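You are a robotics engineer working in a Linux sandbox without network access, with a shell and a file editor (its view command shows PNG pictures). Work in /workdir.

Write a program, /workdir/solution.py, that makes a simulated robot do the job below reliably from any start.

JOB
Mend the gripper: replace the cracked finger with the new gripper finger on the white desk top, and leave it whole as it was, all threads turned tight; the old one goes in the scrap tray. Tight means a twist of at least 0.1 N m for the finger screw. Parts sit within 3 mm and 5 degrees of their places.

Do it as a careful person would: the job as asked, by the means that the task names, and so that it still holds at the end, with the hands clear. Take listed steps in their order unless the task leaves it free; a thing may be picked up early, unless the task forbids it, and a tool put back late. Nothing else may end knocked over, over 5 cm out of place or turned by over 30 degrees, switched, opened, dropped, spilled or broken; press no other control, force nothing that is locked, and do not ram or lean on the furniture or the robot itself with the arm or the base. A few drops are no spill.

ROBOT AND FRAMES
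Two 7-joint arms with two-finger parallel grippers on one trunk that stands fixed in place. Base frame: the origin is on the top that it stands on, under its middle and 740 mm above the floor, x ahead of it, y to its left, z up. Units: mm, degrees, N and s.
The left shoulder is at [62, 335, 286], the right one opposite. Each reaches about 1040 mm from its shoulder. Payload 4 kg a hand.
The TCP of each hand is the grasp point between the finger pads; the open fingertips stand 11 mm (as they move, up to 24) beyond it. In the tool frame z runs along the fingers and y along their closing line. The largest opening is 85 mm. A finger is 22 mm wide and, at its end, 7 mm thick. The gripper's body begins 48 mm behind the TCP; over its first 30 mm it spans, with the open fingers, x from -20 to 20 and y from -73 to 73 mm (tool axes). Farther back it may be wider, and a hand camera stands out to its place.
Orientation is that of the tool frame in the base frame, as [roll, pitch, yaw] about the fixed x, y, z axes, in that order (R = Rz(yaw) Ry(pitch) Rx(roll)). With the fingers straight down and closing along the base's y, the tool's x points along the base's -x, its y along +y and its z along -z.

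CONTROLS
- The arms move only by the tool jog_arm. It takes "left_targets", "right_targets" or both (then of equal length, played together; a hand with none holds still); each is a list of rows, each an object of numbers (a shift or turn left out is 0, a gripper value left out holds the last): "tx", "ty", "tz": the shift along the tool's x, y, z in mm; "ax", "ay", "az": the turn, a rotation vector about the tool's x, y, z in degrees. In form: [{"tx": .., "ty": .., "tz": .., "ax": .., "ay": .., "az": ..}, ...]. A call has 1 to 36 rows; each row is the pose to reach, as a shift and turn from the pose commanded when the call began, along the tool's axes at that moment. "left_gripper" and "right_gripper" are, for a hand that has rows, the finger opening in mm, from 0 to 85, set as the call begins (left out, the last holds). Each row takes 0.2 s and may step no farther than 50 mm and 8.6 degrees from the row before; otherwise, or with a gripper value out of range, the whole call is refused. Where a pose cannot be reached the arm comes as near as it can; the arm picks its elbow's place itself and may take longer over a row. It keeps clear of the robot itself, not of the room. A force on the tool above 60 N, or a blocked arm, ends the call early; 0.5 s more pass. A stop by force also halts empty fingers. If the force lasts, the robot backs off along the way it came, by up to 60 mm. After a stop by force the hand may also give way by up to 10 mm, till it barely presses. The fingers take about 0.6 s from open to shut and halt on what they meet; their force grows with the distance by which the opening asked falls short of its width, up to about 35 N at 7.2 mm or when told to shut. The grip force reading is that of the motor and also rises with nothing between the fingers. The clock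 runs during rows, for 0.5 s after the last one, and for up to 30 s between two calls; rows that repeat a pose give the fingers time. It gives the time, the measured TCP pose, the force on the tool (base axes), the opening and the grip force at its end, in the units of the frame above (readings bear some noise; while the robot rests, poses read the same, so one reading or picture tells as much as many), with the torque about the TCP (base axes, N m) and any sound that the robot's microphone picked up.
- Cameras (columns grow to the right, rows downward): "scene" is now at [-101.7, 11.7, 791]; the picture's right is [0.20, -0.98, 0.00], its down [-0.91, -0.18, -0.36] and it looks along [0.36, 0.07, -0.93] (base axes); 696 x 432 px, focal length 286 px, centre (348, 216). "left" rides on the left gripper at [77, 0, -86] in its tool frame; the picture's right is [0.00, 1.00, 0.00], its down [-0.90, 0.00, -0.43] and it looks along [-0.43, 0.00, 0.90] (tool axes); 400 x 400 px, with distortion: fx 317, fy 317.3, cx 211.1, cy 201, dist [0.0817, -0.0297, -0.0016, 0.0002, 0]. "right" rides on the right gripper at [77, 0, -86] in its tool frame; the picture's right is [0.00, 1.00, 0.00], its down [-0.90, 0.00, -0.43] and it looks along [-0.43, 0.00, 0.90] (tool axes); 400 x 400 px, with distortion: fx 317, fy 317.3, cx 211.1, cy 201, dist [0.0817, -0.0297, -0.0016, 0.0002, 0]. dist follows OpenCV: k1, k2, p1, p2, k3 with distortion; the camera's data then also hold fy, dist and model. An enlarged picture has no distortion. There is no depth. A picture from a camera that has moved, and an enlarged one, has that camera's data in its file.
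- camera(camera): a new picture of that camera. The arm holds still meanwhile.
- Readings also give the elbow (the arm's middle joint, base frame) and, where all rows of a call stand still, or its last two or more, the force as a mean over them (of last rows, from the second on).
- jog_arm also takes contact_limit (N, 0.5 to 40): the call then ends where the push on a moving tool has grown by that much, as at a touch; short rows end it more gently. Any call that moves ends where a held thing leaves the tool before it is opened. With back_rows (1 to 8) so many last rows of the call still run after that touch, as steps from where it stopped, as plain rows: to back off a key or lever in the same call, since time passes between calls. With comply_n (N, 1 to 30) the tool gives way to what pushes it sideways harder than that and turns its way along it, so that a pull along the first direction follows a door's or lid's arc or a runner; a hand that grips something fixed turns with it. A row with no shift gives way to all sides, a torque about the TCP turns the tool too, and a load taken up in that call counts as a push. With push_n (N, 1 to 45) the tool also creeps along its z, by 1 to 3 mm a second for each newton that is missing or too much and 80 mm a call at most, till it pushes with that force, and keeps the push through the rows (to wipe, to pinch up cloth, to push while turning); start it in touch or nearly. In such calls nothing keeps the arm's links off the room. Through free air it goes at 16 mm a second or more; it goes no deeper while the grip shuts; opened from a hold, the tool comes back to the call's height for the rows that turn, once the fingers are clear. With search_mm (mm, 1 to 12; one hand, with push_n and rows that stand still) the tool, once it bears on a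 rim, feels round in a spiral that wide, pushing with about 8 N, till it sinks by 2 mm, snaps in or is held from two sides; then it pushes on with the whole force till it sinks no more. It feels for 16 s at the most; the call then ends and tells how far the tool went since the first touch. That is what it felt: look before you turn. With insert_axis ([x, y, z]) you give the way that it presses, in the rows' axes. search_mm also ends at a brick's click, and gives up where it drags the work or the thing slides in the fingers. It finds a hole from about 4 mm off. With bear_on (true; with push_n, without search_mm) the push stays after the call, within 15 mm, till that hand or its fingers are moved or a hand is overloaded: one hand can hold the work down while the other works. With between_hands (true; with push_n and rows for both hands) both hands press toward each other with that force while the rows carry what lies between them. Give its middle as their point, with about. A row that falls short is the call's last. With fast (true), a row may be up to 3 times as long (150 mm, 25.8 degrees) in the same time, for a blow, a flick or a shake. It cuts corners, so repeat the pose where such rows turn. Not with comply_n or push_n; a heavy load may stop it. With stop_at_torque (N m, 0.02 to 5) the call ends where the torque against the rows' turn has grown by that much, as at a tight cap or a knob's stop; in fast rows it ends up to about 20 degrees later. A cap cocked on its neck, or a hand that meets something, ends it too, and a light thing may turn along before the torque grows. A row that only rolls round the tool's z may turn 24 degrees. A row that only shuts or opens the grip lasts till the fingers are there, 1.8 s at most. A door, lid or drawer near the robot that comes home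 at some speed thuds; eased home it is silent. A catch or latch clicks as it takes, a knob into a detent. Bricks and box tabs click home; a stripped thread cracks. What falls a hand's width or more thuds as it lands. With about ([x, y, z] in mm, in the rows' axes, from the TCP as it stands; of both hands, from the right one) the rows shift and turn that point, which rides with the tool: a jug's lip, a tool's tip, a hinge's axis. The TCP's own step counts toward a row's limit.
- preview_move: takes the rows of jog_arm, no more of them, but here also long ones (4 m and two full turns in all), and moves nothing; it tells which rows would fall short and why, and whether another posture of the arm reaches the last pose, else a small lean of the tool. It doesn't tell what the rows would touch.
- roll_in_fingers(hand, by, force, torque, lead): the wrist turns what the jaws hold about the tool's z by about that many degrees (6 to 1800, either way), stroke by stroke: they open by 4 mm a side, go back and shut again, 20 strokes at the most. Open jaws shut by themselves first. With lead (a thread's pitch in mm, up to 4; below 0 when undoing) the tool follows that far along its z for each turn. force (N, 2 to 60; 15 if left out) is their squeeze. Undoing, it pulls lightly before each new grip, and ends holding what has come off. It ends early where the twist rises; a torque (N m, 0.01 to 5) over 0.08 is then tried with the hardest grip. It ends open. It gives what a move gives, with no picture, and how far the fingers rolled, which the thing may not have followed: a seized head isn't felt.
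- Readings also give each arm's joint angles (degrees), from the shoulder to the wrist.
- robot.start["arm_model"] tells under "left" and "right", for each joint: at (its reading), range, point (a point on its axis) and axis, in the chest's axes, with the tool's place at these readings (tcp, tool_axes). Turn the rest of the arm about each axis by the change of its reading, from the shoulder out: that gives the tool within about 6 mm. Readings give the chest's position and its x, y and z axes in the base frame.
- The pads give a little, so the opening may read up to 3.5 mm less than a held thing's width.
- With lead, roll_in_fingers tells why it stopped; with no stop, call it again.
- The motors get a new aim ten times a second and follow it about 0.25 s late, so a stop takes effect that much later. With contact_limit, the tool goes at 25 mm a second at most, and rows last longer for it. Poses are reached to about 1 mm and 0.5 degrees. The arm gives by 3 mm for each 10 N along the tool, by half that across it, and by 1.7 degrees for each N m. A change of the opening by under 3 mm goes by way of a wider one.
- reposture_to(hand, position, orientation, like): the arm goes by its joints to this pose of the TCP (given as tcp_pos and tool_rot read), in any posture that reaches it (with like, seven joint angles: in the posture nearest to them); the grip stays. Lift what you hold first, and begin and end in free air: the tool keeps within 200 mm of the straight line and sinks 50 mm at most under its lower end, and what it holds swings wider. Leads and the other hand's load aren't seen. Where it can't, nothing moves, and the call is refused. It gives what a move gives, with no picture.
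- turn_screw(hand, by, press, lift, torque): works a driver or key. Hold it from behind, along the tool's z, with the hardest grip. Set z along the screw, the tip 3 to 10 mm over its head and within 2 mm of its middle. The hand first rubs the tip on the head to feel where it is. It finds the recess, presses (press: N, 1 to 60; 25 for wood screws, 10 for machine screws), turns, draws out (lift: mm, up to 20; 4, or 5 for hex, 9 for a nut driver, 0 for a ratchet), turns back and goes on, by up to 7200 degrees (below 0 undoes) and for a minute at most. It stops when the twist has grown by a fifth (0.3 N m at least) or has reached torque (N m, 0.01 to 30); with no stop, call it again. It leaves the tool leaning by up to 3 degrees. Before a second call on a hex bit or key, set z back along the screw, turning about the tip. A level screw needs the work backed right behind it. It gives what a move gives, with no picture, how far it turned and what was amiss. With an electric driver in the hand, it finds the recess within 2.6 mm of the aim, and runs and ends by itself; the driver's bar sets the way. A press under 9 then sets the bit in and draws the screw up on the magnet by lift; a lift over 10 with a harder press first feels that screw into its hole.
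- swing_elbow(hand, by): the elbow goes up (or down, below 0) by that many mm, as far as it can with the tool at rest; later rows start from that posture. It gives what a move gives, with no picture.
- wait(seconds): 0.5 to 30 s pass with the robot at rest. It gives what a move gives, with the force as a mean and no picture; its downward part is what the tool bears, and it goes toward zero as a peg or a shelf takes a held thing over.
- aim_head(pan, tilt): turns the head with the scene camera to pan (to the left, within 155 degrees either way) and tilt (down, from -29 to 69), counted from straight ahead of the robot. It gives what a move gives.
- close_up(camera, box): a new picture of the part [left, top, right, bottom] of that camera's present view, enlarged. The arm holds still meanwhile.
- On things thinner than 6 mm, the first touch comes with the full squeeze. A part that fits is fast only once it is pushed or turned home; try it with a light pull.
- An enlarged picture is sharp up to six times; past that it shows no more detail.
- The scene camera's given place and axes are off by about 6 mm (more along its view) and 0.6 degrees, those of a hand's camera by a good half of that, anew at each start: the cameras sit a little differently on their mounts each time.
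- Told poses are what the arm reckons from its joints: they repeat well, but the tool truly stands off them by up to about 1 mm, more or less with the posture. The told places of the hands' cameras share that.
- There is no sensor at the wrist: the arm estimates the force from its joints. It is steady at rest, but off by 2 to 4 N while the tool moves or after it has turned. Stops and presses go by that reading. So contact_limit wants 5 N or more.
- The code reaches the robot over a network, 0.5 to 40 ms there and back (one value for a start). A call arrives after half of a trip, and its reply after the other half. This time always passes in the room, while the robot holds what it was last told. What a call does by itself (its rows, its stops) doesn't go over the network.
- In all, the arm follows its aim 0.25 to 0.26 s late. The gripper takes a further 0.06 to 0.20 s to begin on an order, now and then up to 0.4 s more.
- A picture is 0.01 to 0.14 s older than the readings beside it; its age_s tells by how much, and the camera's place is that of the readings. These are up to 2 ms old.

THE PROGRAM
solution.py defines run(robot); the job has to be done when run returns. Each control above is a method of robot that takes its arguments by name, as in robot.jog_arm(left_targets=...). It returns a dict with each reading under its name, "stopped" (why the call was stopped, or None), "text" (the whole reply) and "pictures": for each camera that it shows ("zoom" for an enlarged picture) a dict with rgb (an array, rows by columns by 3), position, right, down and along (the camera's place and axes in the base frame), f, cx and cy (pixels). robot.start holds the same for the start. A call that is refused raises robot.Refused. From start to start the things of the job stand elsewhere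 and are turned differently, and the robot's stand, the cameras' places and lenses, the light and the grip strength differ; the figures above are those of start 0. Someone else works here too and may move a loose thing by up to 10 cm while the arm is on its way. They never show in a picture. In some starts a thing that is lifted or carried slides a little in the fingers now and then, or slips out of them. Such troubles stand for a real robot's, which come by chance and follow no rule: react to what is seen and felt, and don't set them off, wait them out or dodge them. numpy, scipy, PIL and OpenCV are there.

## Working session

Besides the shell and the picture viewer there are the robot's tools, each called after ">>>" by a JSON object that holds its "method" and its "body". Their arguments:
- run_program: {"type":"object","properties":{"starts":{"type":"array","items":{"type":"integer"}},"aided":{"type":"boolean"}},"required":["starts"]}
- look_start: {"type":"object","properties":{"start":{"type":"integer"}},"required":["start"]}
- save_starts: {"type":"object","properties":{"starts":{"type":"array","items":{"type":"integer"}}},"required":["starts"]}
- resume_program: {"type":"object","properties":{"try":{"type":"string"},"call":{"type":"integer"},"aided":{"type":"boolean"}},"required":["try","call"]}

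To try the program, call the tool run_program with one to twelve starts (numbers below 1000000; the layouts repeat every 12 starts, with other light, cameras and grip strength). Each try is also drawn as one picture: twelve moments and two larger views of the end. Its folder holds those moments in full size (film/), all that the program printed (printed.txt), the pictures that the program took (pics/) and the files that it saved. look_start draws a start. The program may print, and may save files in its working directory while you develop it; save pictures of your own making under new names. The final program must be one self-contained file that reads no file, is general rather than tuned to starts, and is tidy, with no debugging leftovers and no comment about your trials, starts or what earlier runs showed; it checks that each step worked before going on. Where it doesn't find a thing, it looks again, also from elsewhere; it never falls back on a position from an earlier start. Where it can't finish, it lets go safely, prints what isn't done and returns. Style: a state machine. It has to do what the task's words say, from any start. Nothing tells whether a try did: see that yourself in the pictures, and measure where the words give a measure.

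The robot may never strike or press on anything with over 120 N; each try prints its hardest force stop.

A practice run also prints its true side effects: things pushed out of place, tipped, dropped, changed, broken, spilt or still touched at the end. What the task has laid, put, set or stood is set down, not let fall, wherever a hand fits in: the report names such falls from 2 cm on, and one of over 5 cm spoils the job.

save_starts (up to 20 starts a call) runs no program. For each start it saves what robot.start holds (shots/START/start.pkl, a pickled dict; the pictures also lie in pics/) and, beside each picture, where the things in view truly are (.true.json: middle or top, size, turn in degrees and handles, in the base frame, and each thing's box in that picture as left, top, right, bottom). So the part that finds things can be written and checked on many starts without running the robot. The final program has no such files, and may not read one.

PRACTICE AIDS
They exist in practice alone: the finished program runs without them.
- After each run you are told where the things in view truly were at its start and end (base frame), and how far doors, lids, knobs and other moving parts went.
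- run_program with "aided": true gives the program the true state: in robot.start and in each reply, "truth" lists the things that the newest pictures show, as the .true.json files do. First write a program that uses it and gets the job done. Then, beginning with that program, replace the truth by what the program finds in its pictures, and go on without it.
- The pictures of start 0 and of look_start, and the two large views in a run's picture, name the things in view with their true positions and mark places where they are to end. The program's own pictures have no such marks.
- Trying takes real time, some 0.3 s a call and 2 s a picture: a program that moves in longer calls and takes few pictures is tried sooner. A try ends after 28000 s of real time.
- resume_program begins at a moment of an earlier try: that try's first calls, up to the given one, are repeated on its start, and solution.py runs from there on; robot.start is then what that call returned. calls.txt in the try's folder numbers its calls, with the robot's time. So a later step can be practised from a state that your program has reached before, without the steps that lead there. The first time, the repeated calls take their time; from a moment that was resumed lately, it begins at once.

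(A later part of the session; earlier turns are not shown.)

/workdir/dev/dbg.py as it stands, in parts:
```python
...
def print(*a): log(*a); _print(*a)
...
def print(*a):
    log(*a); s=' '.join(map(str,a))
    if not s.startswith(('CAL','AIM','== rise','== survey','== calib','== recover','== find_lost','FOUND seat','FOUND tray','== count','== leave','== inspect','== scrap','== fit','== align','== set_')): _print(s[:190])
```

>>> {"method": "run_program", "body": {"starts": [74,75,76,77,78,79,80,81,82,83], "aided": true}}

```text
start 74: the program ran to its end; ended at 964 s after 515 calls; force stops 0; side effects: none; picture: runs/053_start74/film.png
truly, at the start (base frame, mm): gripper finger middle [116.0, -109.0, 35.0], turned -176.0 degrees; gripper finger middle [190.0, -171.0, 109.0], turned 90.0 degrees; cracked finger middle [190.0, -269.0, 109.0], turned -90.0 degrees; scrap tray top [246.0, 14.0, 4.0], turned -85.0 degrees; safety goggles middle [530.0, -660.0, 37.0], turned -105.0 degrees; leaflet middle [485.0, -238.0, 133.0], turned -83.0 degrees; cross screwdriver middle [189.0, -438.0, 15.0], turned -2.0 degrees; scrap tray middle [246.0, 14.0, 14.0], turned -85.0 degrees
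truly, at the end (base frame, mm): gripper finger middle [190.0, -269.0, 109.0], turned -90.0 degrees; gripper finger middle [190.0, -171.0, 109.0], turned 90.0 degrees; finger screw middle [190.0, -151.0, 77.0], turned -90.0 degrees; finger screw middle [190.0, -267.0, 77.0], turned 142.0 degrees; finger screw middle [190.0, -289.0, 77.0], turned -136.0 degrees; cracked finger middle [248.0, 16.0, 39.0], turned -150.0 degrees; scrap tray top [246.0, 14.0, 4.0], turned -85.0 degrees; cross screwdriver middle [187.0, -444.0, 12.0], turned -6.0 degrees
== pick_driver call 41 t 80 cpu 7
GOT screwdriver left DRIVER_GRASPS[2] op 26.4 at [  85.7 -433.7   17.7] yaw -3.0 tilt 3 stopover False
== pass_driver call 53 t 103 cpu 8
== undo_screws call 64 t 128 cpu 8
TIP [  1.78  -0.93 155.59] azimuth -50.16411826572808
== take_old_finger call 213 t 455 cpu 10
GOT old finger left UPRIGHT_GRASPS[0] op 22.0 at [ 190.7 -269.6   74. ] yaw -89.8 tilt 0 stopover False
== take_new_finger call 236 t 488 cpu 13
GOT new finger left UPRIGHT_GRASPS[0] op 22.0 at [ 116.9 -109.3    0. ] yaw -176.0 tilt 0 stopover False
== take_screw call 266 t 524 cpu 15
== take_screw call 290 t 555 cpu 17
== tighten_screws call 313 t 584 cpu 19
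TIP [  1.1  -0.2 155.4] azimuth -50.16411826572808
== check_screws call 457 t 886 cpu 20
TIP [  0.42  -0.07 155.6 ] azimuth -50.16411826572808
== pass_driver_back call 487 t 919 cpu 21
== lay_driver call 497 t 938 cpu 21
The gripper is mended.
end call 515 t 964.3

start 75: the program ran to its end; ended at 25 s after 12 calls; force stops 0; side effects: none; picture: runs/053_start75/film.png
truly, at the start (base frame, mm): gripper finger middle [309.0, -158.0, 35.0], turned -145.0 degrees; gripper finger middle [190.0, -171.0, 109.0], turned 90.0 degrees; cracked finger middle [190.0, -269.0, 109.0], turned -90.0 degrees; scrap tray top [211.0, 25.0, 4.0], turned 62.0 degrees; leaflet middle [512.0, -175.0, 133.0], turned -81.0 degrees; safety goggles middle [530.0, -660.0, 37.0], turned -105.0 degrees; leaflet middle [841.0, -220.0, 133.0], turned 90.0 degrees; cross screwdriver middle [110.0, -446.0, 15.0], turned -23.0 degrees; scrap tray middle [211.0, 25.0, 14.0], turned 62.0 degrees; tape measure middle [760.0, 240.0, 33.0], turned 115.0 degrees
truly, at the end (base frame, mm): gripper finger middle [309.0, -158.0, 35.0], turned -145.0 degrees; gripper finger middle [190.0, -171.0, 109.0], turned 90.0 degrees; finger screw middle [190.0, -173.0, 77.0], turned -90.0 degrees; finger screw middle [190.0, -151.0, 77.0], turned -90.0 degrees; finger screw middle [190.0, -267.0, 77.0], turned -90.0 degrees; finger screw middle [190.0, -289.0, 77.0], turned -90.0 degrees; cracked finger middle [190.0, -269.0, 109.0], turned -90.0 degrees; scrap tray top [211.0, 25.0, 4.0], turned 62.0 degrees; leaflet middle [512.0, -175.0, 133.0], turned -81.0 degrees
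rise: the left hand fell short of its aim
rise: the left hand fell short of its aim
rise: the left hand fell short of its aim
rise: the left hand fell short of its aim
rise: the left hand fell short of its aim
rise: the left hand fell short of its aim
rise: the left hand fell short of its aim
rise: the left hand fell short of its aim
== give_up call 10 t 9 cpu 0
Not done: raise the hands; find the things; measure the gripper; undo the screws; put the cracked finger in the scrap tray; fit the new finger; align the new finger; put both screws in the n
end call 12 t 24.9

start 76: the program ran to its end; ended at 1161 s after 613 calls; force stops 0; side effects: none; picture: runs/053_start76/film.png
truly, at the start (base frame, mm): gripper finger middle [113.0, 12.0, 35.0], turned -32.0 degrees; gripper finger middle [190.0, -71.0, 109.0], turned 90.0 degrees; cracked finger middle [190.0, -169.0, 109.0], turned -90.0 degrees; scrap tray top [238.0, 148.0, 4.0], turned -106.0 degrees; safety goggles middle [530.0, -560.0, 37.0], turned -105.0 degrees; leaflet middle [470.0, -38.0, 133.0], turned -80.0 degrees; cross screwdriver middle [261.0, -330.0, 15.0], turned -7.0 degrees; scrap tray middle [238.0, 148.0, 14.0], turned -106.0 degrees; parts bin middle [810.0, -600.0, 63.0], turned 90.0 degrees
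truly, at the end (base frame, mm): gripper finger middle [190.0, -169.0, 109.0], turned -90.0 degrees; gripper finger middle [190.0, -71.0, 109.0], turned 90.0 degrees; cracked finger middle [239.0, 148.0, 39.0], turned -60.0 degrees; scrap tray top [238.0, 148.0, 4.0], turned -106.0 degrees
== pick_driver call 37 t 82 cpu 8
GOT screwdriver left DRIVER_GRASPS[0] op 27.1 at [ 156.6 -316.9   17.7] yaw -7.8 tilt 3 stopover False
== pass_driver call 49 t 105 cpu 9
== undo_screws call 60 t 128 cpu 9
TIP [  0.93  -0.97 156.5 ] azimuth -9.775579608242381
== take_old_finger call 209 t 464 cpu 11
GOT old finger left UPRIGHT_GRASPS[2] op 22.1 at [ 189.4 -168.3   74. ] yaw -90.5 tilt 0 stopover False
== take_new_finger call 232 t 495 cpu 13
== pass_driver_back call 232 t 495 cpu 17
== lay_driver call 243 t 524 cpu 18
== take_new_finger call 254 t 544 cpu 19
GOT new finger right FALLEN_GRASPS[16] op 13.9 at [112.6  11.7   0. ] yaw -34.5 tilt 0 stopover [308.5 -88.5   0. ] yaw -45.0 tilt 0
== stop_over call 266 t 569 cpu 25
== take_new_finger call 275 t 581 cpu 25
GOT new finger left UPRIGHT_GRASPS[0] op 22.1 at [308.1 -87.4   0. ] yaw -42.9 tilt 0 stopover False
== take_screw call 337 t 649 cpu 30
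== take_screw call 362 t 681 cpu 33
== pick_driver call 390 t 721 cpu 35
GOT screwdriver left DRIVER_GRASPS[0] op 27.1 at [ 154.3 -316.4   17.7] yaw -8.1 tilt 3 stopover False
== pass_driver call 401 t 739 cpu 36
== tighten_screws call 412 t 763 cpu 36
TIP [  0.28  -0.34 156.3 ] azimuth -9.775579608242381
== check_screws call 556 t 1075 cpu 38
TIP [ -0.62   0.39 155.9 ] azimuth -9.775579608242381
== pass_driver_back call 586 t 1110 cpu 38
== lay_driver call 595 t 1131 cpu 39
The gripper is mended.
end call 613 t 1161.2

start 77: the program ran to its end; ended at 1154 s after 598 calls; force stops 0; side effects: none; picture: runs/053_start77/film.png
truly, at the start (base frame, mm): gripper finger middle [79.0, 186.0, 35.0], turned -1.0 degrees; gripper finger middle [190.0, 29.0, 109.0], turned 90.0 degrees; cracked finger middle [190.0, -69.0, 109.0], turned -90.0 degrees; scrap tray top [242.0, 201.0, 4.0], turned -80.0 degrees; leaflet middle [479.0, -56.0, 133.0], turned -83.0 degrees; cross screwdriver middle [239.0, -158.0, 15.0], turned 26.0 degrees
truly, at the end (base frame, mm): gripper finger middle [190.0, -69.0, 109.0], turned -90.0 degrees; gripper finger middle [190.0, 29.0, 109.0], turned 90.0 degrees; finger screw middle [190.0, -67.0, 77.0], turned -176.0 degrees; finger screw middle [190.0, -89.0, 77.0], turned -84.0 degrees; cracked finger middle [246.0, 203.0, 39.0], turned -30.0 degrees; scrap tray top [242.0, 201.0, 4.0], turned -80.0 degrees; safety goggles middle [530.0, -460.0, 37.0], turned -105.0 degrees
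== pick_driver call 39 t 82 cpu 7
GOT screwdriver right DRIVER_GRASPS[24] op 28.1 at [ 145.2 -202.4   17.7] yaw 25.5 tilt 3 stopover False
== pass_driver call 50 t 101 cpu 9
== undo_screws call 61 t 125 cpu 9
TIP [  1.97   0.29 155.89] azimuth -90.17739718059633
undo_screws: the screwdriver has left the recess
== undo_screws call 177 t 372 cpu 11
TIP [  0.08  -0.16 155.6 ] azimuth -90.17739718059633
== take_old_finger call 239 t 500 cpu 11
GOT old finger right UPRIGHT_GRASPS[1] op 22.0 at [189.6 -67.8  74. ] yaw -90.3 tilt 0 stopover False
== take_new_finger call 264 t 540 cpu 15
GOT new finger right UPRIGHT_GRASPS[0] op 22.0 at [ 78.  186.7   0. ] yaw -1.6 tilt 0 stopover False
== take_screw call 295 t 593 cpu 18
== take_screw call 317 t 618 cpu 20
== tighten_screws call 340 t 647 cpu 23
tighten_screws: the screwdriver has slipped out of the fingers
FIT 0.98 [416.62 -13.19  91.34] [-0.81 -0.37 -0.45]
== pick_driver call 363 t 692 cpu 25
GOT screwdriver left DRIVER_GRASPS[70] op 34.0 at [416.6 -13.2  91.3] yaw -155.5 tilt 27 stopover [ 323.6 -116.4   17.7] yaw -135.0 tilt 3
== stop_over call 371 t 715 cpu 36
== pick_driver call 379 t 725 cpu 37
GOT screwdriver left DRIVER_GRASPS[0] op 27.2 at [ 331.7 -124.6   17.7] yaw -135.8 tilt 3 stopover False
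== pass_driver call 389 t 737 cpu 38
== tighten_screws call 399 t 764 cpu 38
TIP [ -0.45   0.07 155.9 ] azimuth -10.277666182695626
== check_screws call 543 t 1074 cpu 40
TIP [  0.8   -0.24 155.5 ] azimuth -10.277666182695626
== pass_driver_back call 573 t 1110 cpu 40
== lay_driver call 582 t 1131 cpu 41
The gripper is mended.
end call 598 t 1153.4

start 78: the program ran to its end; ended at 1102 s after 615 calls; force stops 0; side effects: none; picture: runs/053_start78/film.png
truly, at the start (base frame, mm): gripper finger middle [126.0, 57.0, 35.0], turned -124.0 degrees; gripper finger middle [190.0, -71.0, 109.0], turned 90.0 degrees; cracked finger middle [190.0, -169.0, 109.0], turned -90.0 degrees; scrap tray top [253.0, 94.0, 4.0], turned 113.0 degrees; leaflet middle [499.0, -184.0, 133.0], turned -101.0 degrees; safety goggles middle [530.0, -560.0, 37.0], turned -105.0 degrees; cross screwdriver middle [226.0, -271.0, 15.0], turned -25.0 degrees; scrap tray middle [253.0, 94.0, 14.0], turned 113.0 degrees
truly, at the end (base frame, mm): gripper finger middle [190.0, -169.0, 109.0], turned -90.0 degrees; gripper finger middle [190.0, -71.0, 109.0], turned 90.0 degrees; cracked finger middle [253.0, 95.0, 39.0], turned -60.0 degrees; scrap tray top [253.0, 93.0, 4.0], turned 113.0 degrees
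pu 9
== undo_screws call 60 t 128 cpu 10
TIP [  0.92   1.13 156.09] azimuth -9.479571504475246
== take_old_finger call 227 t 500 cpu 11
GOT old finger left UPRIGHT_GRASPS[2] op 21.9 at [ 189.7 -170.1   74. ] yaw -90.3 tilt 0 stopover False
== take_new_finger call 250 t 531 cpu 14
GOT new finger left UPRIGHT_GRASPS[0] op 21.9 at [126.4  56.4   0. ] yaw -124.4 tilt 0 stopover False
== take_screw call 280 t 568 cpu 16
== take_screw call 303 t 595 cpu 19
== tighten_screws call 328 t 626 cpu 21
TIP [  2.06   0.47 156.69] azimuth -9.479571504475246
tighten_screws: the screwdriver has shifted in the jaws
== tighten_screws call 391 t 748 cpu 22
TIP [ -1.87  -0.21 156.89] azimuth -9.479571504475246
tighten_screws: the screwdriver has shifted in the jaws
== tighten_screws call 428 t 819 cpu 22
TIP [ -5.38  -0.32 156.64] azimuth -9.479571504475246
tighten_screws: the screwdriver does not find the recess
== tighten_screws call 450 t 852 cpu 23
TIP [  0.2   -0.12 155.8 ] azimuth -9.479571504475246
tighten_screws: the screwdriver does not find the recess
== tighten_screws call 474 t 885 cpu 23
TIP [  6.4   -0.22 155.6 ] azimuth -9.479571504475246
== check_screws call 543 t 1011 cpu 24
TIP [  5.97  -0.27 155.31] azimuth -9.479571504475246
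== pass_driver_back call 573 t 1044 cpu 24
== lay_driver call 583 t 1069 cpu 25
   REFUSED reposture_to reposture_to was refused: it found no way there; nothing moved
   REFUSED reposture_to reposture_to was refused: it found no way there; nothing moved
   REFUSED reposture_to reposture_to was refused: it found no way there; nothing moved
   REFUSED reposture_to reposture_to was refused: it found no way there; nothing moved
   REFUSED reposture_to reposture_to was refused: it found no way there; nothing moved
   REFUSED reposture_to reposture_to was refused: it found no way there; nothing moved
   REFUSED reposture_to reposture_to was refused: it found no way there; nothing moved
   REFUSED reposture_to reposture_to was refused: it found no way there; nothing moved
   REFUSED reposture_to reposture_to was refused: it found no way there; nothing moved
   REFUSED reposture_to reposture_to was refused: it found no way there; nothing moved
   REFUSED reposture_to reposture_to was refused: it found no way there; nothing moved
   REFUSED reposture_to reposture_to was refused: it found no way there; nothing moved
   REFUSED reposture_to reposture_to was refused: it found no way there; nothing moved
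The gripper is mended.
end call 602 t 1101.8

start 79: the program ran to its end; ended at 543 s after 257 calls; force stops 0; side effects: none; picture: runs/053_start79/film.png
truly, at the start (base frame, mm): gripper finger middle [83.0, 78.0, 35.0], turned -1.0 degrees; gripper finger middle [140.0, -21.0, 109.0], turned 90.0 degrees; cracked finger middle [140.0, -119.0, 109.0], turned -90.0 degrees; scrap tray top [208.0, 186.0, 4.0], turned -101.0 degrees; leaflet middle [442.0, -60.0, 133.0], turned -80.0 degrees; scrap tray middle [208.0, 186.0, 14.0], turned -101.0 degrees; safety goggles middle [480.0, -510.0, 37.0], turned -105.0 degrees; leaflet middle [791.0, -70.0, 133.0], turned 90.0 degrees; cross screwdriver middle [91.0, -221.0, 15.0], turned 4.0 degrees; tape measure middle [710.0, 390.0, 33.0], turned 115.0 degrees
truly, at the end (base frame, mm): gripper finger middle [83.0, 78.0, 35.0], turned -1.0 degrees; gripper finger middle [140.0, -21.0, 109.0], turned 90.0 degrees; finger screw middle [140.0, -23.0, 77.0], turned -90.0 degrees; cracked finger middle [209.0, 186.0, 39.0], turned -31.0 degrees; scrap tray top [208.0, 186.0, 4.0], turned -101.0 degrees
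== pick_driver call 37 t 81 cpu 7
GOT screwdriver left DRIVER_GRASPS[22] op 26.4 at [ -13.1 -228.1   17.7] yaw 3.3 tilt 3 stopover False
== pass_driver call 48 t 100 cpu 8
== undo_screws call 58 t 126 cpu 8
TIP [  0.93  -0.59 156.1 ] azimuth 9.770515991648566
== take_old_finger call 210 t 463 cpu 10
GOT old finger left UPRIGHT_GRASPS[2] op 21.9 at [ 140.7 -118.8   74. ] yaw -89.6 tilt 0 stopover False
== take_new_finger call 233 t 493 cpu 12
take_new_finger: no arm can reach the new finger
== take_new_finger call 233 t 493 cpu 12
take_new_finger: no arm can reach the new finger
== take_new_finger call 233 t 493 cpu 12
take_new_finger: no arm can reach the new finger
== take_new_finger call 233 t 493 cpu 12
take_new_finger: no arm can reach the new finger
== pass_driver_back call 233 t 493 cpu 13
== lay_driver call 245 t 518 cpu 14
== take_new_finger call 256 t 538 cpu 14
take_new_finger: no arm can reach the new finger
== take_new_finger call 256 t 538 cpu 14
take_new_finger: no arm can reach the new finger
== take_new_finger call 256 t 538 cpu 15
take_new_finger: no arm can reach the new finger
== take_new_finger call 256 t 538 cpu 15
take_new_finger: no arm can reach the new finger
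== give_up call 256 t 538 cpu 15
Not done: fit the new finger; align the new finger; put both screws in the new finger; tighten both screws; check that both screws are tight; check the work.
end call 257 t 543.0

start 80: the program ran to its end; ended at 1225 s after 595 calls; force stops 0; side effects: none; picture: runs/053_start80/film.png
truly, at the start (base frame, mm): gripper finger middle [530.0, -202.0, 35.0], turned 33.0 degrees; gripper finger middle [410.0, 71.0, 109.0], turned -90.0 degrees; finger screw middle [410.0, 73.0, 77.0], turned 90.0 degrees; finger screw middle [410.0, 51.0, 77.0], turned 90.0 degrees; finger screw middle [410.0, 167.0, 77.0], turned 90.0 degrees; finger screw middle [410.0, 189.0, 77.0], turned 90.0 degrees; cracked finger middle [410.0, 169.0, 109.0], turned 90.0 degrees; scrap tray top [370.0, -132.0, 4.0], turned 91.0 degrees; scrap tray middle [370.0, -132.0, 14.0], turned 91.0 degrees; leaflet middle [189.0, 39.0, 133.0], turned 87.0 degrees; screw holder middle [564.0, 54.0, 7.0], turned 64.0 degrees; cross screwdriver middle [408.0, 358.0, 15.0], turned -173.0 degrees
truly, at the end (base frame, mm): gripper finger middle [410.0, 169.0, 109.0], turned 90.0 degrees; gripper finger middle [410.0, 71.0, 109.0], turned -90.0 degrees; finger screw middle [410.0, 73.0, 77.0], turned 90.0 degrees; finger screw middle [410.0, 51.0, 77.0], turned 90.0 degrees; finger screw middle [410.0, 167.0, 77.0], turned -74.0 degrees; finger screw middle [410.0, 189.0, 77.0], turned 101.0 degrees; cracked finger middle [371.0, -132.0, 39.0], turned 30.0 degrees; scrap tray top [371.0, -132.0, 4.0], turned 91.0 degrees; cross screwdriver middle [346.0, -301.0, 12.0], turned -69.0 degrees
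== pick_driver call 38 t 78 cpu 5
GOT screwdriver left DRIVER_GRASPS[11] op 27.2 at [511.3 371.2  18.1] yaw -172.7 tilt 3 stopover False
== pass_driver call 49 t 98 cpu 7
== undo_screws call 59 t 123 cpu 7
TIP [  1.59   0.85 155.59] azimuth 89.88182104053477
== take_old_finger call 214 t 475 cpu 9
GOT old finger left UPRIGHT_GRASPS[0] op 22.0 at [409.5 167.8  74. ] yaw 90.4 tilt 0 stopover False
== take_new_finger call 238 t 515 cpu 12
GOT new finger left UPRIGHT_GRASPS[4] op 22.0 at [ 529.8 -204.     0. ] yaw 33.5 tilt 0 stopover False
== take_screw call 259 t 544 cpu 14
== take_screw call 282 t 571 cpu 17
== tighten_screws call 305 t 597 cpu 19
TIP [  0.53   0.62 156.1 ] azimuth 89.88182104053477
== check_screws call 447 t 910 cpu 20
TIP [  0.64  -0.17 155.7 ] azimuth 89.88182104053477
== pass_driver_back call 477 t 945 cpu 20
pass_driver_back: the left hand shut to 0 mm and has not got the screwdriver
== pass_driver_back call 485 t 969 cpu 21
pass_driver_back: the left hand shut to 0 mm and has not got the screwdriver
== pass_driver_back call 494 t 991 cpu 22
pass_driver_back: the left hand shut to 0 mm and has not got the screwdriver
== pass_driver_back call 503 t 1013 cpu 23
pass_driver_back: the left hand shut to 0 mm and has not got the screwdriver
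== pass_driver_back call 512 t 1036 cpu 24
pass_driver_back: the left hand shut to 0 mm and has not got the screwdriver
== pass_driver_back call 521 t 1058 cpu 25
pass_driver_back: the left hand shut to 0 mm and has not got the screwdriver
== pass_driver_back call 530 t 1080 cpu 26
pass_driver_back: the left hand shut to 0 mm and has not got the screwdriver
== pass_driver_back call 539 t 1102 cpu 27
pass_driver_back: the left hand shut to 0 mm and has not got the screwdriver
== give_up call 548 t 1124 cpu 29
== pass_driver_back call 548 t 1124 cpu 29
pass_driver_back: the left hand shut to 0 mm and has not got the screwdriver
== give_up call 557 t 1147 cpu 30
== pass_driver_back call 557 t 1147 cpu 30
pass_driver_back: the left hand shut to 0 mm and has not got the screwdriver
== give_up call 566 t 1169 cpu 31
== pass_driver_back call 566 t 1169 cpu 31
pass_driver_back: the left hand shut to 0 mm and has not got the screwdriver
== give_up call 575 t 1192 cpu 33
Not done: check the work; put the screwdriver back.
end call 595 t 1225.0

start 81: the program ran to its end; ended at 495 s after 295 calls; force stops 0; side effects: none; picture: runs/053_start81/film.png
truly, at the start (base frame, mm): gripper finger middle [98.0, 194.0, 35.0], turned 15.0 degrees; gripper finger middle [190.0, 29.0, 109.0], turned 90.0 degrees; cracked finger middle [190.0, -69.0, 109.0], turned -90.0 degrees; scrap tray top [243.0, 173.0, 4.0], turned -105.0 degrees; leaflet middle [460.0, -114.0, 133.0], turned -98.0 degrees; tape measure middle [760.0, 440.0, 33.0], turned 115.0 degrees; cross screwdriver middle [210.0, -186.0, 15.0], turned -13.0 degrees
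truly, at the end (base frame, mm): gripper finger middle [98.0, 194.0, 35.0], turned 15.0 degrees; gripper finger middle [190.0, 29.0, 109.0], turned 90.0 degrees; finger screw middle [190.0, -67.0, 79.0], turned 56.0 degrees; finger screw middle [190.0, -89.0, 82.0], turned -37.0 degrees; cracked finger middle [190.0, -69.0, 109.0], turned -90.0 degrees; scrap tray top [243.0, 173.0, 4.0], turned -105.0 degrees; leaflet middle [460.0, -114.0, 133.0], turned -98.0 degrees; safety goggles middle [530.0, -460.0, 37.0], turned -105.0 degrees
== pick_driver call 38 t 85 cpu 7
GOT screwdriver right DRIVER_GRASPS[40] op 27.2 at [ 109.7 -161.4   17.7] yaw -14.3 tilt 3 stopover False
== pass_driver call 49 t 104 cpu 9
== undo_screws call 59 t 126 cpu 9
TIP [ -1.9    2.7  155.87] azimuth -89.9394125730657
undo_screws: the screwdriver has shifted in the jaws
== undo_screws call 169 t 357 cpu 10
undo_screws: the screwdriver's tip cannot be made out
== undo_screws call 182 t 371 cpu 11
undo_screws: the screwdriver's tip cannot be made out
== undo_screws call 196 t 386 cpu 12
undo_screws: the screwdriver's tip cannot be made out
== undo_screws call 209 t 397 cpu 12
undo_screws: the screwdriver's tip cannot be made out
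== undo_screws call 222 t 409 cpu 13
undo_screws: the screwdriver's tip cannot be made out
== undo_screws call 235 t 422 cpu 13
undo_screws: the screwdriver's tip cannot be made out
== undo_screws call 248 t 431 cpu 14
undo_screws: the screwdriver's tip cannot be made out
== undo_screws call 261 t 443 cpu 15
undo_screws: the screwdriver's tip cannot be made out
== give_up call 274 t 456 cpu 16
== pass_driver_back call 274 t 456 cpu 16
== lay_driver call 283 t 474 cpu 16
== give_up call 294 t 492 cpu 17
Not done: undo the screws; put the cracked finger in the scrap tray; fit the new finger; align the new finger; put both screws in the new finger; tighten both screws; check that both screws 
end call 295 t 494.9

start 82: the program ran to its end; ended at 813 s after 414 calls; force stops 0; side effects: gr driver on the floor; picture: runs/053_start82/film.png
truly, at the start (base frame, mm): gripper finger middle [193.0, -88.0, 35.0], turned 63.0 degrees; gripper finger middle [110.0, -29.0, 109.0], turned -90.0 degrees; cracked finger middle [110.0, 69.0, 109.0], turned 90.0 degrees; scrap tray top [41.0, -184.0, 4.0], turned -178.0 degrees; screw holder middle [266.0, -21.0, 7.0], turned 93.0 degrees; cross screwdriver middle [233.0, 220.0, 15.0], turned -148.0 degrees
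truly, at the end (base frame, mm): gripper finger middle [193.0, -88.0, 35.0], turned 63.0 degrees; gripper finger middle [110.0, -29.0, 109.0], turned -90.0 degrees; finger screw middle [110.0, -27.0, 77.0], turned 90.0 degrees; finger screw middle [110.0, -49.0, 77.0], turned 90.0 degrees; cracked finger middle [110.0, 69.0, 109.0], turned 90.0 degrees; scrap tray top [41.0, -184.0, 4.0], turned -178.0 degrees
== pick_driver call 37 t 86 cpu 6
GOT screwdriver left DRIVER_GRASPS[12] op 26.5 at [321.4 274.9  17.7] yaw -148.6 tilt 3 stopover False
== pass_driver call 48 t 108 cpu 8
== undo_screws call 58 t 129 cpu 8
TIP [  2.98   3.8  156.13] azimuth 89.73505087476225
undo_screws: the screw does not come up
== undo_screws call 201 t 426 cpu 9
TIP [  9.64   0.8  155.3 ] azimuth 89.73505087476225
== take_old_finger call 281 t 597 cpu 10
take_old_finger: the screwdriver has slipped out of the fingers
find_lost: the screwdriver is nowhere to be seen
find_lost: the screwdriver is nowhere to be seen
find_lost: the screwdriver is nowhere to be seen
== give_up call 413 t 811 cpu 27
Not done: put the cracked finger in the scrap tray; fit the new finger; align the new finger; put both screws in the new finger; tighten both screws; check that both screws are tight; check 
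end call 414 t 812.8

start 83: the program ran to its end; ended at 1011 s after 515 calls; force stops 0; side effects: none; picture: runs/053_start83/film.png
truly, at the start (base frame, mm): gripper finger middle [222.0, -95.0, 35.0], turned -131.0 degrees; gripper finger middle [110.0, -29.0, 109.0], turned -90.0 degrees; cracked finger middle [110.0, 69.0, 109.0], turned 90.0 degrees; scrap tray top [53.0, -170.0, 4.0], turned 95.0 degrees; screw holder middle [244.0, 67.0, 7.0], turned 103.0 degrees; cross screwdriver middle [226.0, 225.0, 15.0], turned 161.0 degrees
truly, at the end (base frame, mm): gripper finger middle [110.0, 69.0, 109.0], turned 90.0 degrees; gripper finger middle [110.0, -29.0, 109.0], turned -90.0 degrees; finger screw middle [110.0, -27.0, 77.0], turned 90.0 degrees; finger screw middle [110.0, -49.0, 77.0], turned 90.0 degrees; cracked finger middle [49.0, -170.0, 39.0], turned 150.0 degrees; scrap tray top [53.0, -170.0, 4.0], turned 95.0 degrees; cross screwdriver middle [228.0, 221.0, 13.0], turned 165.0 degrees
== pick_driver call 37 t 83 cpu 5
GOT screwdriver left DRIVER_GRASPS[10] op 27.2 at [324.6 190.8  17.7] yaw 160.5 tilt 3 stopover False
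== pass_driver call 48 t 106 cpu 7
== undo_screws call 58 t 126 cpu 7
TIP [  2.26   0.85 155.09] azimuth 90.00123940777559
== take_old_finger call 208 t 457 cpu 9
GOT old finger left UPRIGHT_GRASPS[1] op 22.1 at [109.6  68.8  74. ] yaw 90.0 tilt 0 stopover False
== take_new_finger call 231 t 493 cpu 12
GOT new finger left UPRIGHT_GRASPS[5] op 22.1 at [220.9 -95.    0. ] yaw -131.5 tilt 0 stopover False
== take_screw call 251 t 524 cpu 14
== take_screw call 276 t 569 cpu 17
== tighten_screws call 302 t 612 cpu 19
TIP [  0.8    0.37 154.9 ] azimuth 90.00123940777559
== check_screws call 458 t 928 cpu 20
TIP [  0.36  -0.   155.  ] azimuth 90.00123940777559
== pass_driver_back call 488 t 965 cpu 20
== lay_driver call 499 t 986 cpu 21
The gripper is mended.
end call 515 t 1011.0
```

```bash
cd /workdir; head -12 runs/053_start75/log.txt | cut -c1-330; echo; sed -n '/== pass_driver_back call 477/,/== pass_driver_back call 494/p' runs/053_start80/log.txt | cut -c1-250
```

```text
== rise call 0 t 0 cpu 0
  1 jog_a t 1.2 l [540.9, -46.6, 383.5] [-179.8, 0.3, 179.9] F [0.8, -1.5, 2.1] op 85.1 0.1 q [38, 52, 3, 10, -3, 118, 142]   ['left hand out of reach, approached as far as the arm can: row 3 (row 3: joint 6 at its end (1 is at the shoulder); short by 13.0 mm and 0.0 degrees)']
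rise: the left hand fell short of its aim
== recover call 1 t 1 cpu 0
  2 jog_a t 2.5 r [414.9, -470.3, 363.7] [179.9, 0.1, 179.9] F [0.4, 0.7, -1.0] op 85.1 0.0 q [24, 12, 58, 87, -11, 86, -146]   
== rise call 2 t 2 cpu 0
  3 jog_a t 3.2 l [539.6, -45.9, 387.2] [-179.7, 0.4, -180.0] F [-1.2, -0.8, -1.2] op 85.1 0.0 q [38, 52, 3, 9, -3, 118, 142]   ['left hand out of reach, approached as far as the arm can: row 1 (row 1: joint 6 at its end (1 is at the shoulder); short by 20.0 mm and 0.0 degrees)']
rise: the left hand fell short of its aim
== recover call 3 t 3 cpu 0
  4 jog_a t 4.7 r [414.2, -470.8, 443.2] [179.9, 0.1, 179.8] F [-0.1, -0.1, 0.1] op 85.1 0.1 q [21, 13, 58, 72, -11, 101, -146]   
== rise call 4 t 5 cpu 0
  5 jog_a t 5.4 l [538.5, -45.7, 390.0] [-179.6, 0.9, 180.0] F [1.3, -1.6, -0.1] op 85.1 0.1 q [38, 51, 3, 12, -3, 117, 142]   ['left hand out of reach, approached as far as the arm can: row 1 (row 1: joint 6 at its end (1 is at the shoulder); short by 40.0 mm and 0.0 degrees)']

== pass_driver_back call 477 t 945 cpu 20
MEET 3.859713202542384 0.050201769329191875 [350.    27.4  247.57] [-0.    0.58 -0.82]
  478 repos t 953.6 r [350.5, -6.3, 269.5] [180.0, 35.1, -89.9] F [-0.5, 2.1, -1.7] op 30.0 22.6 q [28, 9, 2, 116, -45, 48, -88] like [27, 9, 0, 116, -44, 48, -88]  
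  479 jog_a t 954.7 l [285.4, 460.2, 430.2] [179.8, -0.1, 30.3] F [2.1, -0.1, -0.7] op 46.8 0.1 q [-28, -7, 2, 91, 0, 97, 0]   
  480 repos t 960.9 l [349.6, 72.2, 301.6] [-179.9, -40.0, -90.3] F [2.2, -2.0, 0.1] op 46.8 0.0 q [7, 4, -4, 118, -47, 59, 104] like [11, 4, 0, 118, -47, 59, 104]  
  481 jog_a t 961.8 l [349.5, 52.9, 278.0] [-179.9, -40.0, -90.3] F [2.4, -0.4, -0.5] op 46.8 0.0 q [9, 7, -6, 120, -50, 53, 106]   
  482 jog_a t 965.1 l [349.8, 27.2, 247.1] [-179.9, -39.9, -90.2] F [-0.1, -0.7, 1.0] op 46.8 0.0 q [15, 11, -5, 122, -55, 46, 109]   
PRESS short -0.49
  483 jog_a t 966.2 l [349.8, 27.3, 247.2] [-179.9, -39.9, -90.2] F [0.1, -1.1, 0.2] op 0.0 17.4 q [15, 11, -5, 122, -55, 46, 109]   
  484 jog_a t 967.3 l [349.8, 27.3, 247.1] [-179.9, -39.9, -90.2] F [0.2, -1.3, 0.6] op 46.8 0.0 q [15, 11, -5, 122, -55, 46, 109]   
pass_driver_back: the left hand shut to 0 mm and has not got the screwdriver
== recover call 484 t 967 cpu 21
  485 jog_a t 968.6 l [350.0, 79.2, 309.1] [-179.8, -40.0, -90.2] F [0.5, -1.6, -1.0] op 46.8 0.0 q [9, 3, -1, 117, -46, 61, 104]   
== pass_driver_back call 485 t 969 cpu 21
MEET 3.859713202542384 0.050201769329191875 [350.    27.4  247.57] [-0.    0.58 -0.82]
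  486 repos t 975.1 l [377.3, 291.0, 430.1] [179.9, 0.0, -6.8] F [-1.8, -0.6, 0.1] op 46.8 0.1 q [10, 1, 3, 83, 0, 96, 0] like [7, 1, 0, 83, 0, 96, 0]  
  487 repos t 976.2 r [350.5, -6.2, 269.5] [180.0, 35.1, -89.9] F [0.3, 1.2, -1.3] op 29.6 22.6 q [28, 9, 2, 116, -45, 48, -88] like [27, 9, 0, 116, -44, 48, -88]  
  488 jog_a t 976.9 l [377.3, 290.8, 430.0] [179.9, 0.0, -6.9] F [-0.3, -0.3, 0.5] op 46.8 0.1 q [10, 1, 3, 83, 0, 96, 0]   
  489 repos t 983.0 l [350.2, 71.8, 300.9] [-180.0, -39.9, -89.8] F [-1.0, -1.5, 0.5] op 46.8 0.1 q [8, 4, -3, 118, -47, 59, 104] like [11, 4, 0, 118, -47, 59, 104]  
  490 jog_a t 983.7 l [349.9, 53.0, 278.0] [179.9, -39.9, -89.8] F [2.0, 0.4, 2.7] op 46.8 0.1 q [10, 7, -5, 120, -50, 53, 106]   
  491 jog_a t 987.1 l [349.6, 27.5, 247.0] [-180.0, -39.9, -89.8] F [-3.8, -0.3, -1.7] op 46.8 0.1 q [13, 11, -8, 122, -54, 46, 109]   
PRESS short -0.37
  492 jog_a t 988.2 l [349.6, 27.6, 247.1] [-180.0, -39.9, -89.8] F [-3.2, -1.2, -2.8] op 0.0 17.0 q [13, 11, -8, 122, -54, 46, 109]   
  493 jog_a t 989.3 l [349.5, 27.6, 247.0] [-180.0, -39.9, -89.8] F [-3.0, -1.9, -1.9] op 46.8 0.1 q [13, 11, -8, 122, -54, 46, 109]   
pass_driver_back: the left hand shut to 0 mm and has not got the screwdriver
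== recover call 493 t 989 cpu 22
  494 jog_a t 990.8 l [350.2, 78.9, 308.7] [-179.9, -39.9, -89.8] F [-2.5, -0.4, -3.0] op 46.8 0.0 q [7, 3, -3, 117, -46, 60, 104]   
== pass_driver_back call 494 t 991 cpu 22
```

View /workdir/runs/053_start80/film.png

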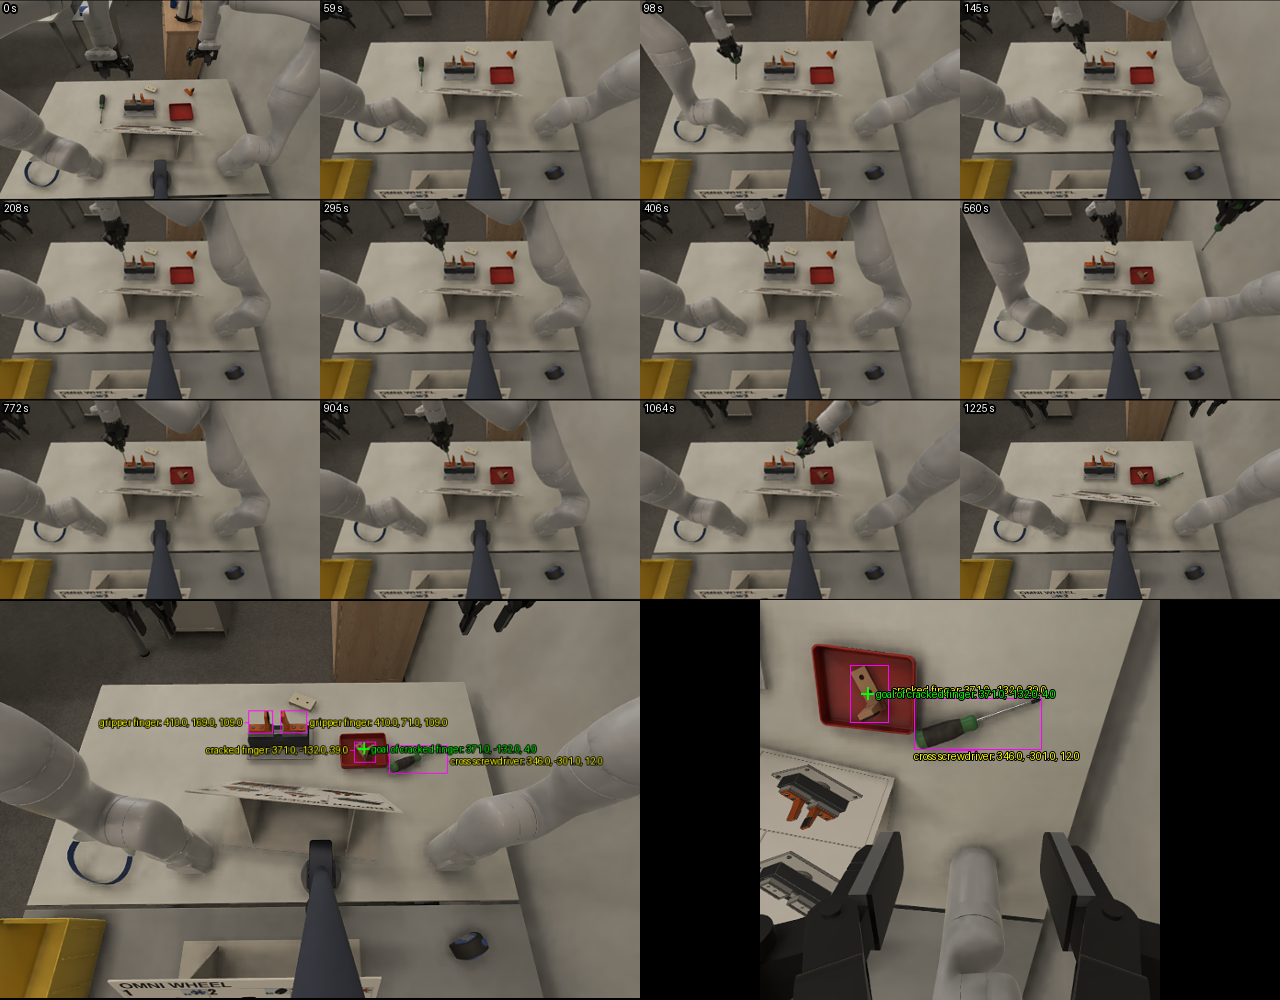

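```bash
cd /workdir && ls runs/053_start80/film runs/053_start80 | head -60 | tr '\n' ' '; grep -n "op 3[0-9]\.\|op 2[89]\." runs/053_start80/log.txt | awk '{for(i=1;i<=NF;i++) if($i=="op") print $1,$2,$3,$6,$(i+1),$(i+2)}' | awk 'NR%25==1' | head -30; sed -n '/== check_screws/,/== pass_driver_back call 477/p' runs/053_start80/log.txt | tail -5 | cut -c1-220; sed -n '/== give_up call 575/,$p' runs/053_start80/log.txt | cut -c1-220
```

```text
runs/053_start80: calls.txt film film.png log.txt pics printed.txt rec.pkl snap_0000_rise.pkl snap_0005_survey.pkl snap_0013_calibrate.pkl snap_0038_pick_driver.pkl snap_0049_pass_driver.pkl snap_0059_undo_screws.pkl snap_0214_take_old_finger.pkl snap_0228_scrap_old_finger.pkl snap_0238_take_new_finger.pkl snap_0249_fit_new_finger.pkl snap_0257_align_new_finger.pkl snap_0259_take_screw.pkl snap_0271_set_screw.pkl snap_0280_count_screws.pkl snap_0282_take_screw.pkl snap_0294_set_screw.pkl snap_0303_count_screws.pkl snap_0305_tighten_screws.pkl snap_0447_check_screws.pkl snap_0477_pass_driver_back.pkl snap_0484_recover.pkl snap_0485_pass_driver_back.pkl snap_0493_recover.pkl snap_0494_pass_driver_back.pkl snap_0502_recover.pkl snap_0503_pass_driver_back.pkl snap_0511_recover.pkl snap_0512_pass_driver_back.pkl snap_0520_recover.pkl snap_0521_pass_driver_back.pkl snap_0529_recover.pkl snap_0530_pass_driver_back.pkl snap_0538_recover.pkl snap_0539_pass_driver_back.pkl snap_0547_recover.pkl snap_0548_give_up.pkl snap_0548_pass_driver_back.pkl snap_0556_recover.pkl snap_0557_give_up.pkl snap_0557_pass_driver_back.pkl snap_0565_recover.pkl snap_0566_give_up.pkl snap_0566_pass_driver_back.pkl snap_0574_recover.pkl snap_0575_give_up.pkl solution.py  runs/053_start80/film: 00_0s.png 01_59s.png 02_98s.png 03_145s.png 93: 57 jog_a r 32.8 23.0
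137: 88 jog_a r 32.8 23.5
179: 113 jog_a r 32.8 23.0
221: 138 jog_a r 28.9 22.5
263: 164 jog_a r 28.9 23.0
305: 189 jog_a r 28.9 22.9
347: 214 jog_a r 28.9 22.3
498: 326 jog_a r 28.9 22.8
541: 352 jog_a r 28.9 22.9
583: 377 jog_a r 28.9 23.0
624: 402 jog_a r 28.9 23.2
667: 428 jog_a r 28.9 23.3
708: 455 jog_a r 28.9 22.7
803: 514 repos r 29.2 23.1
IN [-0.87  1.03  1.8 ] aim [-0.55  0.58 -1.9 ]
  476 jog_a t 944.6 r [411.2, 166.8, 238.3] [-179.8, 0.0, 94.0] F [-0.2, 1.0, 0.8] op 28.9 22.6 q [52, 45, -7, 52, 5, 84, 37]  STOP stopped in row 7 (right hand): the torque grew by the amount asked; the commanded pose i
STROKE h 0.60 stop True swing 4 torque [-0.17 -0.1  -0.05] tip [  0.64  -0.17 155.7 ] place [-0.51 -0.14  0.  ] room 94
  477 jog_a t 945.4 r [410.7, 166.6, 267.9] [-179.8, 0.1, 94.1] F [1.2, 0.8, -3.7] op 28.9 22.8 q [52, 45, -7, 47, 5, 89, 37]   
== pass_driver_back call 477 t 945 cpu 20
== give_up call 575 t 1192 cpu 33
  576 repos t 1198.1 l [377.7, 290.9, 430.1] [179.8, 0.0, -6.9] F [0.2, 0.3, 0.7] op 46.8 0.1 q [10, 1, 3, 83, 0, 96, 0] like [7, 1, 0, 83, 0, 96, 0]  
  577 repos t 1200.7 r [346.6, -68.4, 241.9] [177.9, 17.4, -40.6] F [0.9, -0.4, -0.7] op 28.9 22.6 q [29, 20, -1, 98, -16, 71, -64] like [30, 19, 0, 98, -17, 71, -63]  
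  578 repos t 1203.4 r [296.6, -230.2, 251.0] [163.9, 17.4, 7.6] F [-0.2, 0.9, -2.2] op 28.9 22.6 q [31, 14, -1, 107, 8, 82, -25] like [32, 14, 0, 107, 8, 82, -25]  
  579 repos t 1205.4 r [338.5, -192.7, 188.0] [156.6, 36.3, 55.3] F [0.6, 1.7, -3.4] op 28.9 22.4 q [51, 32, -1, 104, 26, 80, -2] like [52, 32, 0, 104, 26, 80, -1]  
  580 repos t 1207.4 r [333.8, -255.4, 160.6] [179.7, 59.9, 119.9] F [0.9, 2.9, -3.8] op 28.9 22.5 q [64, 38, -1, 128, 50, 70, 12] like [65, 37, 0, 127, 49, 69, 13]  
  581 jog_a t 1208.5 r [334.9, -255.6, 90.6] [-180.0, 60.0, 120.0] F [2.5, 1.9, -1.2] op 28.9 22.5 q [65, 50, 0, 127, 53, 62, 3]   
  582 jog_a t 1209.7 r [333.8, -255.5, 88.3] [-180.0, 60.1, 120.1] F [1.7, -1.7, -1.5] op 28.9 22.3 q [65, 50, 0, 127, 54, 62, 2]  STOP stopped in row 4 (right hand): the force on the tool changed by as much as was asked
  583 jog_a t 1210.4 r [334.1, -255.7, 86.1] [180.0, 59.9, 120.0] F [-0.2, 1.5, 1.1] op 28.9 22.7 q [65, 50, 0, 127, 54, 62, 2]   
PRESS short 0.30
  584 jog_a t 1211.8 r [334.2, -255.2, 81.9] [180.0, 60.1, 120.1] F [-1.2, -0.1, -2.5] op 28.9 22.3 q [65, 51, 0, 127, 54, 61, 2]  STOP stopped in row 4 (right hand): the force on the tool changed by as much as was asked
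  585 jog_a t 1212.5 r [334.3, -255.2, 79.7] [180.0, 59.9, 120.0] F [1.4, -1.2, 0.7] op 28.9 23.2 q [65, 51, 0, 127, 54, 61, 2]   
PRESS short 0.30
  586 jog_a t 1213.8 r [333.9, -255.6, 75.8] [180.0, 60.1, 120.1] F [-1.2, -0.6, -2.5] op 28.9 23.0 q [65, 52, 0, 127, 54, 61, 1]  STOP stopped in row 4 (right hand): the force on the tool changed by as much as was asked
  587 jog_a t 1214.5 r [334.0, -254.8, 73.6] [-179.8, 59.8, 120.2] F [-0.7, 0.6, -0.2] op 28.9 22.6 q [65, 52, 0, 127, 54, 60, 1]   
PRESS short 0.30
  588 jog_a t 1215.6 r [334.3, -255.1, 71.9] [180.0, 60.0, 120.0] F [1.1, 0.6, -0.9] op 28.9 23.1 q [65, 53, 0, 127, 54, 60, 0]  STOP stopped in row 3 (right hand): the force on the tool changed by as much as was asked; 
  589 jog_a t 1216.3 r [334.4, -255.1, 70.1] [180.0, 60.1, 120.0] F [0.4, 0.5, 0.9] op 28.9 23.1 q [65, 53, 0, 127, 54, 60, 0]   
PRESS short 0.70
  590 jog_a t 1217.2 r [334.3, -255.3, 69.0] [-180.0, 60.0, 120.0] F [-0.6, 1.3, 1.5] op 28.9 23.1 q [65, 53, 0, 127, 55, 60, 0]  STOP stopped in row 1 (right hand): the force on the tool changed by as much as was asked;
  591 jog_a t 1218.0 r [334.4, -254.9, 67.5] [-179.9, 59.9, 120.0] F [1.1, -0.7, -1.1] op 28.9 22.5 q [65, 53, 0, 126, 55, 60, 0]   
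PRESS short 1.00
  592 jog_a t 1218.7 r [334.3, -254.2, 67.3] [-179.9, 60.0, 119.9] F [1.6, -1.8, -0.4] op 28.9 22.7 q [65, 53, 0, 126, 54, 60, 0]   
  593 jog_a t 1219.8 r [334.3, -254.1, 67.3] [-179.9, 60.0, 119.9] F [1.0, -1.9, 0.0] op 56.0 0.1 q [65, 53, 0, 126, 54, 60, 0]   
  594 jog_a t 1221.1 r [299.3, -193.9, 108.2] [-180.0, 59.9, 119.9] F [2.4, 0.3, -0.3] op 56.0 0.1 q [70, 48, -5, 119, 44, 72, 7]   
  595 repos t 1225.0 r [377.4, -291.0, 430.4] [-179.8, 0.0, 7.0] F [1.0, -1.0, -1.9] op 56.0 0.2 q [12, 1, 5, 83, 0, 96, 0] like [7, 1, 0, 83, 0, 96, 0]  
Not done: check the work; put the screwdriver back.
end call 595 t 1225.0
```

```bash
cd /workdir && python3 -c "
from PIL import Image
import glob
f=sorted(glob.glob('runs/053_start80/film/*'))
print(f)
a=[Image.open(x) for x in (f[7],f[10])]
print(a[0].size)
W=Image.new('RGB',(1400,700))
w,h=a[0].size
W.paste(a[0].crop((int(w*.65),0,w,int(h*.5))).resize((700,620)),(0,0))
W.paste(a[1].crop((int(w*.35),0,int(w*.7),int(h*.5))).resize((700,620)),(700,0))
W.save('pics/m.png')"
```

```text
['runs/053_start80/film/00_0s.png', 'runs/053_start80/film/01_59s.png', 'runs/053_start80/film/02_98s.png', 'runs/053_start80/film/03_145s.png', 'runs/053_start80/film/04_208s.png', 'runs/053_start80/film/05_295s.png', 'runs/053_start80/film/06_406s.png', 'runs/053_start80/film/07_560s.png', 'runs/053_start80/film/08_772s.png', 'runs/053_start80/film/09_904s.png', 'runs/053_start80/film/10_1064s.png', 'runs/053_start80/film/11_1225s.png']
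(640, 400)
```

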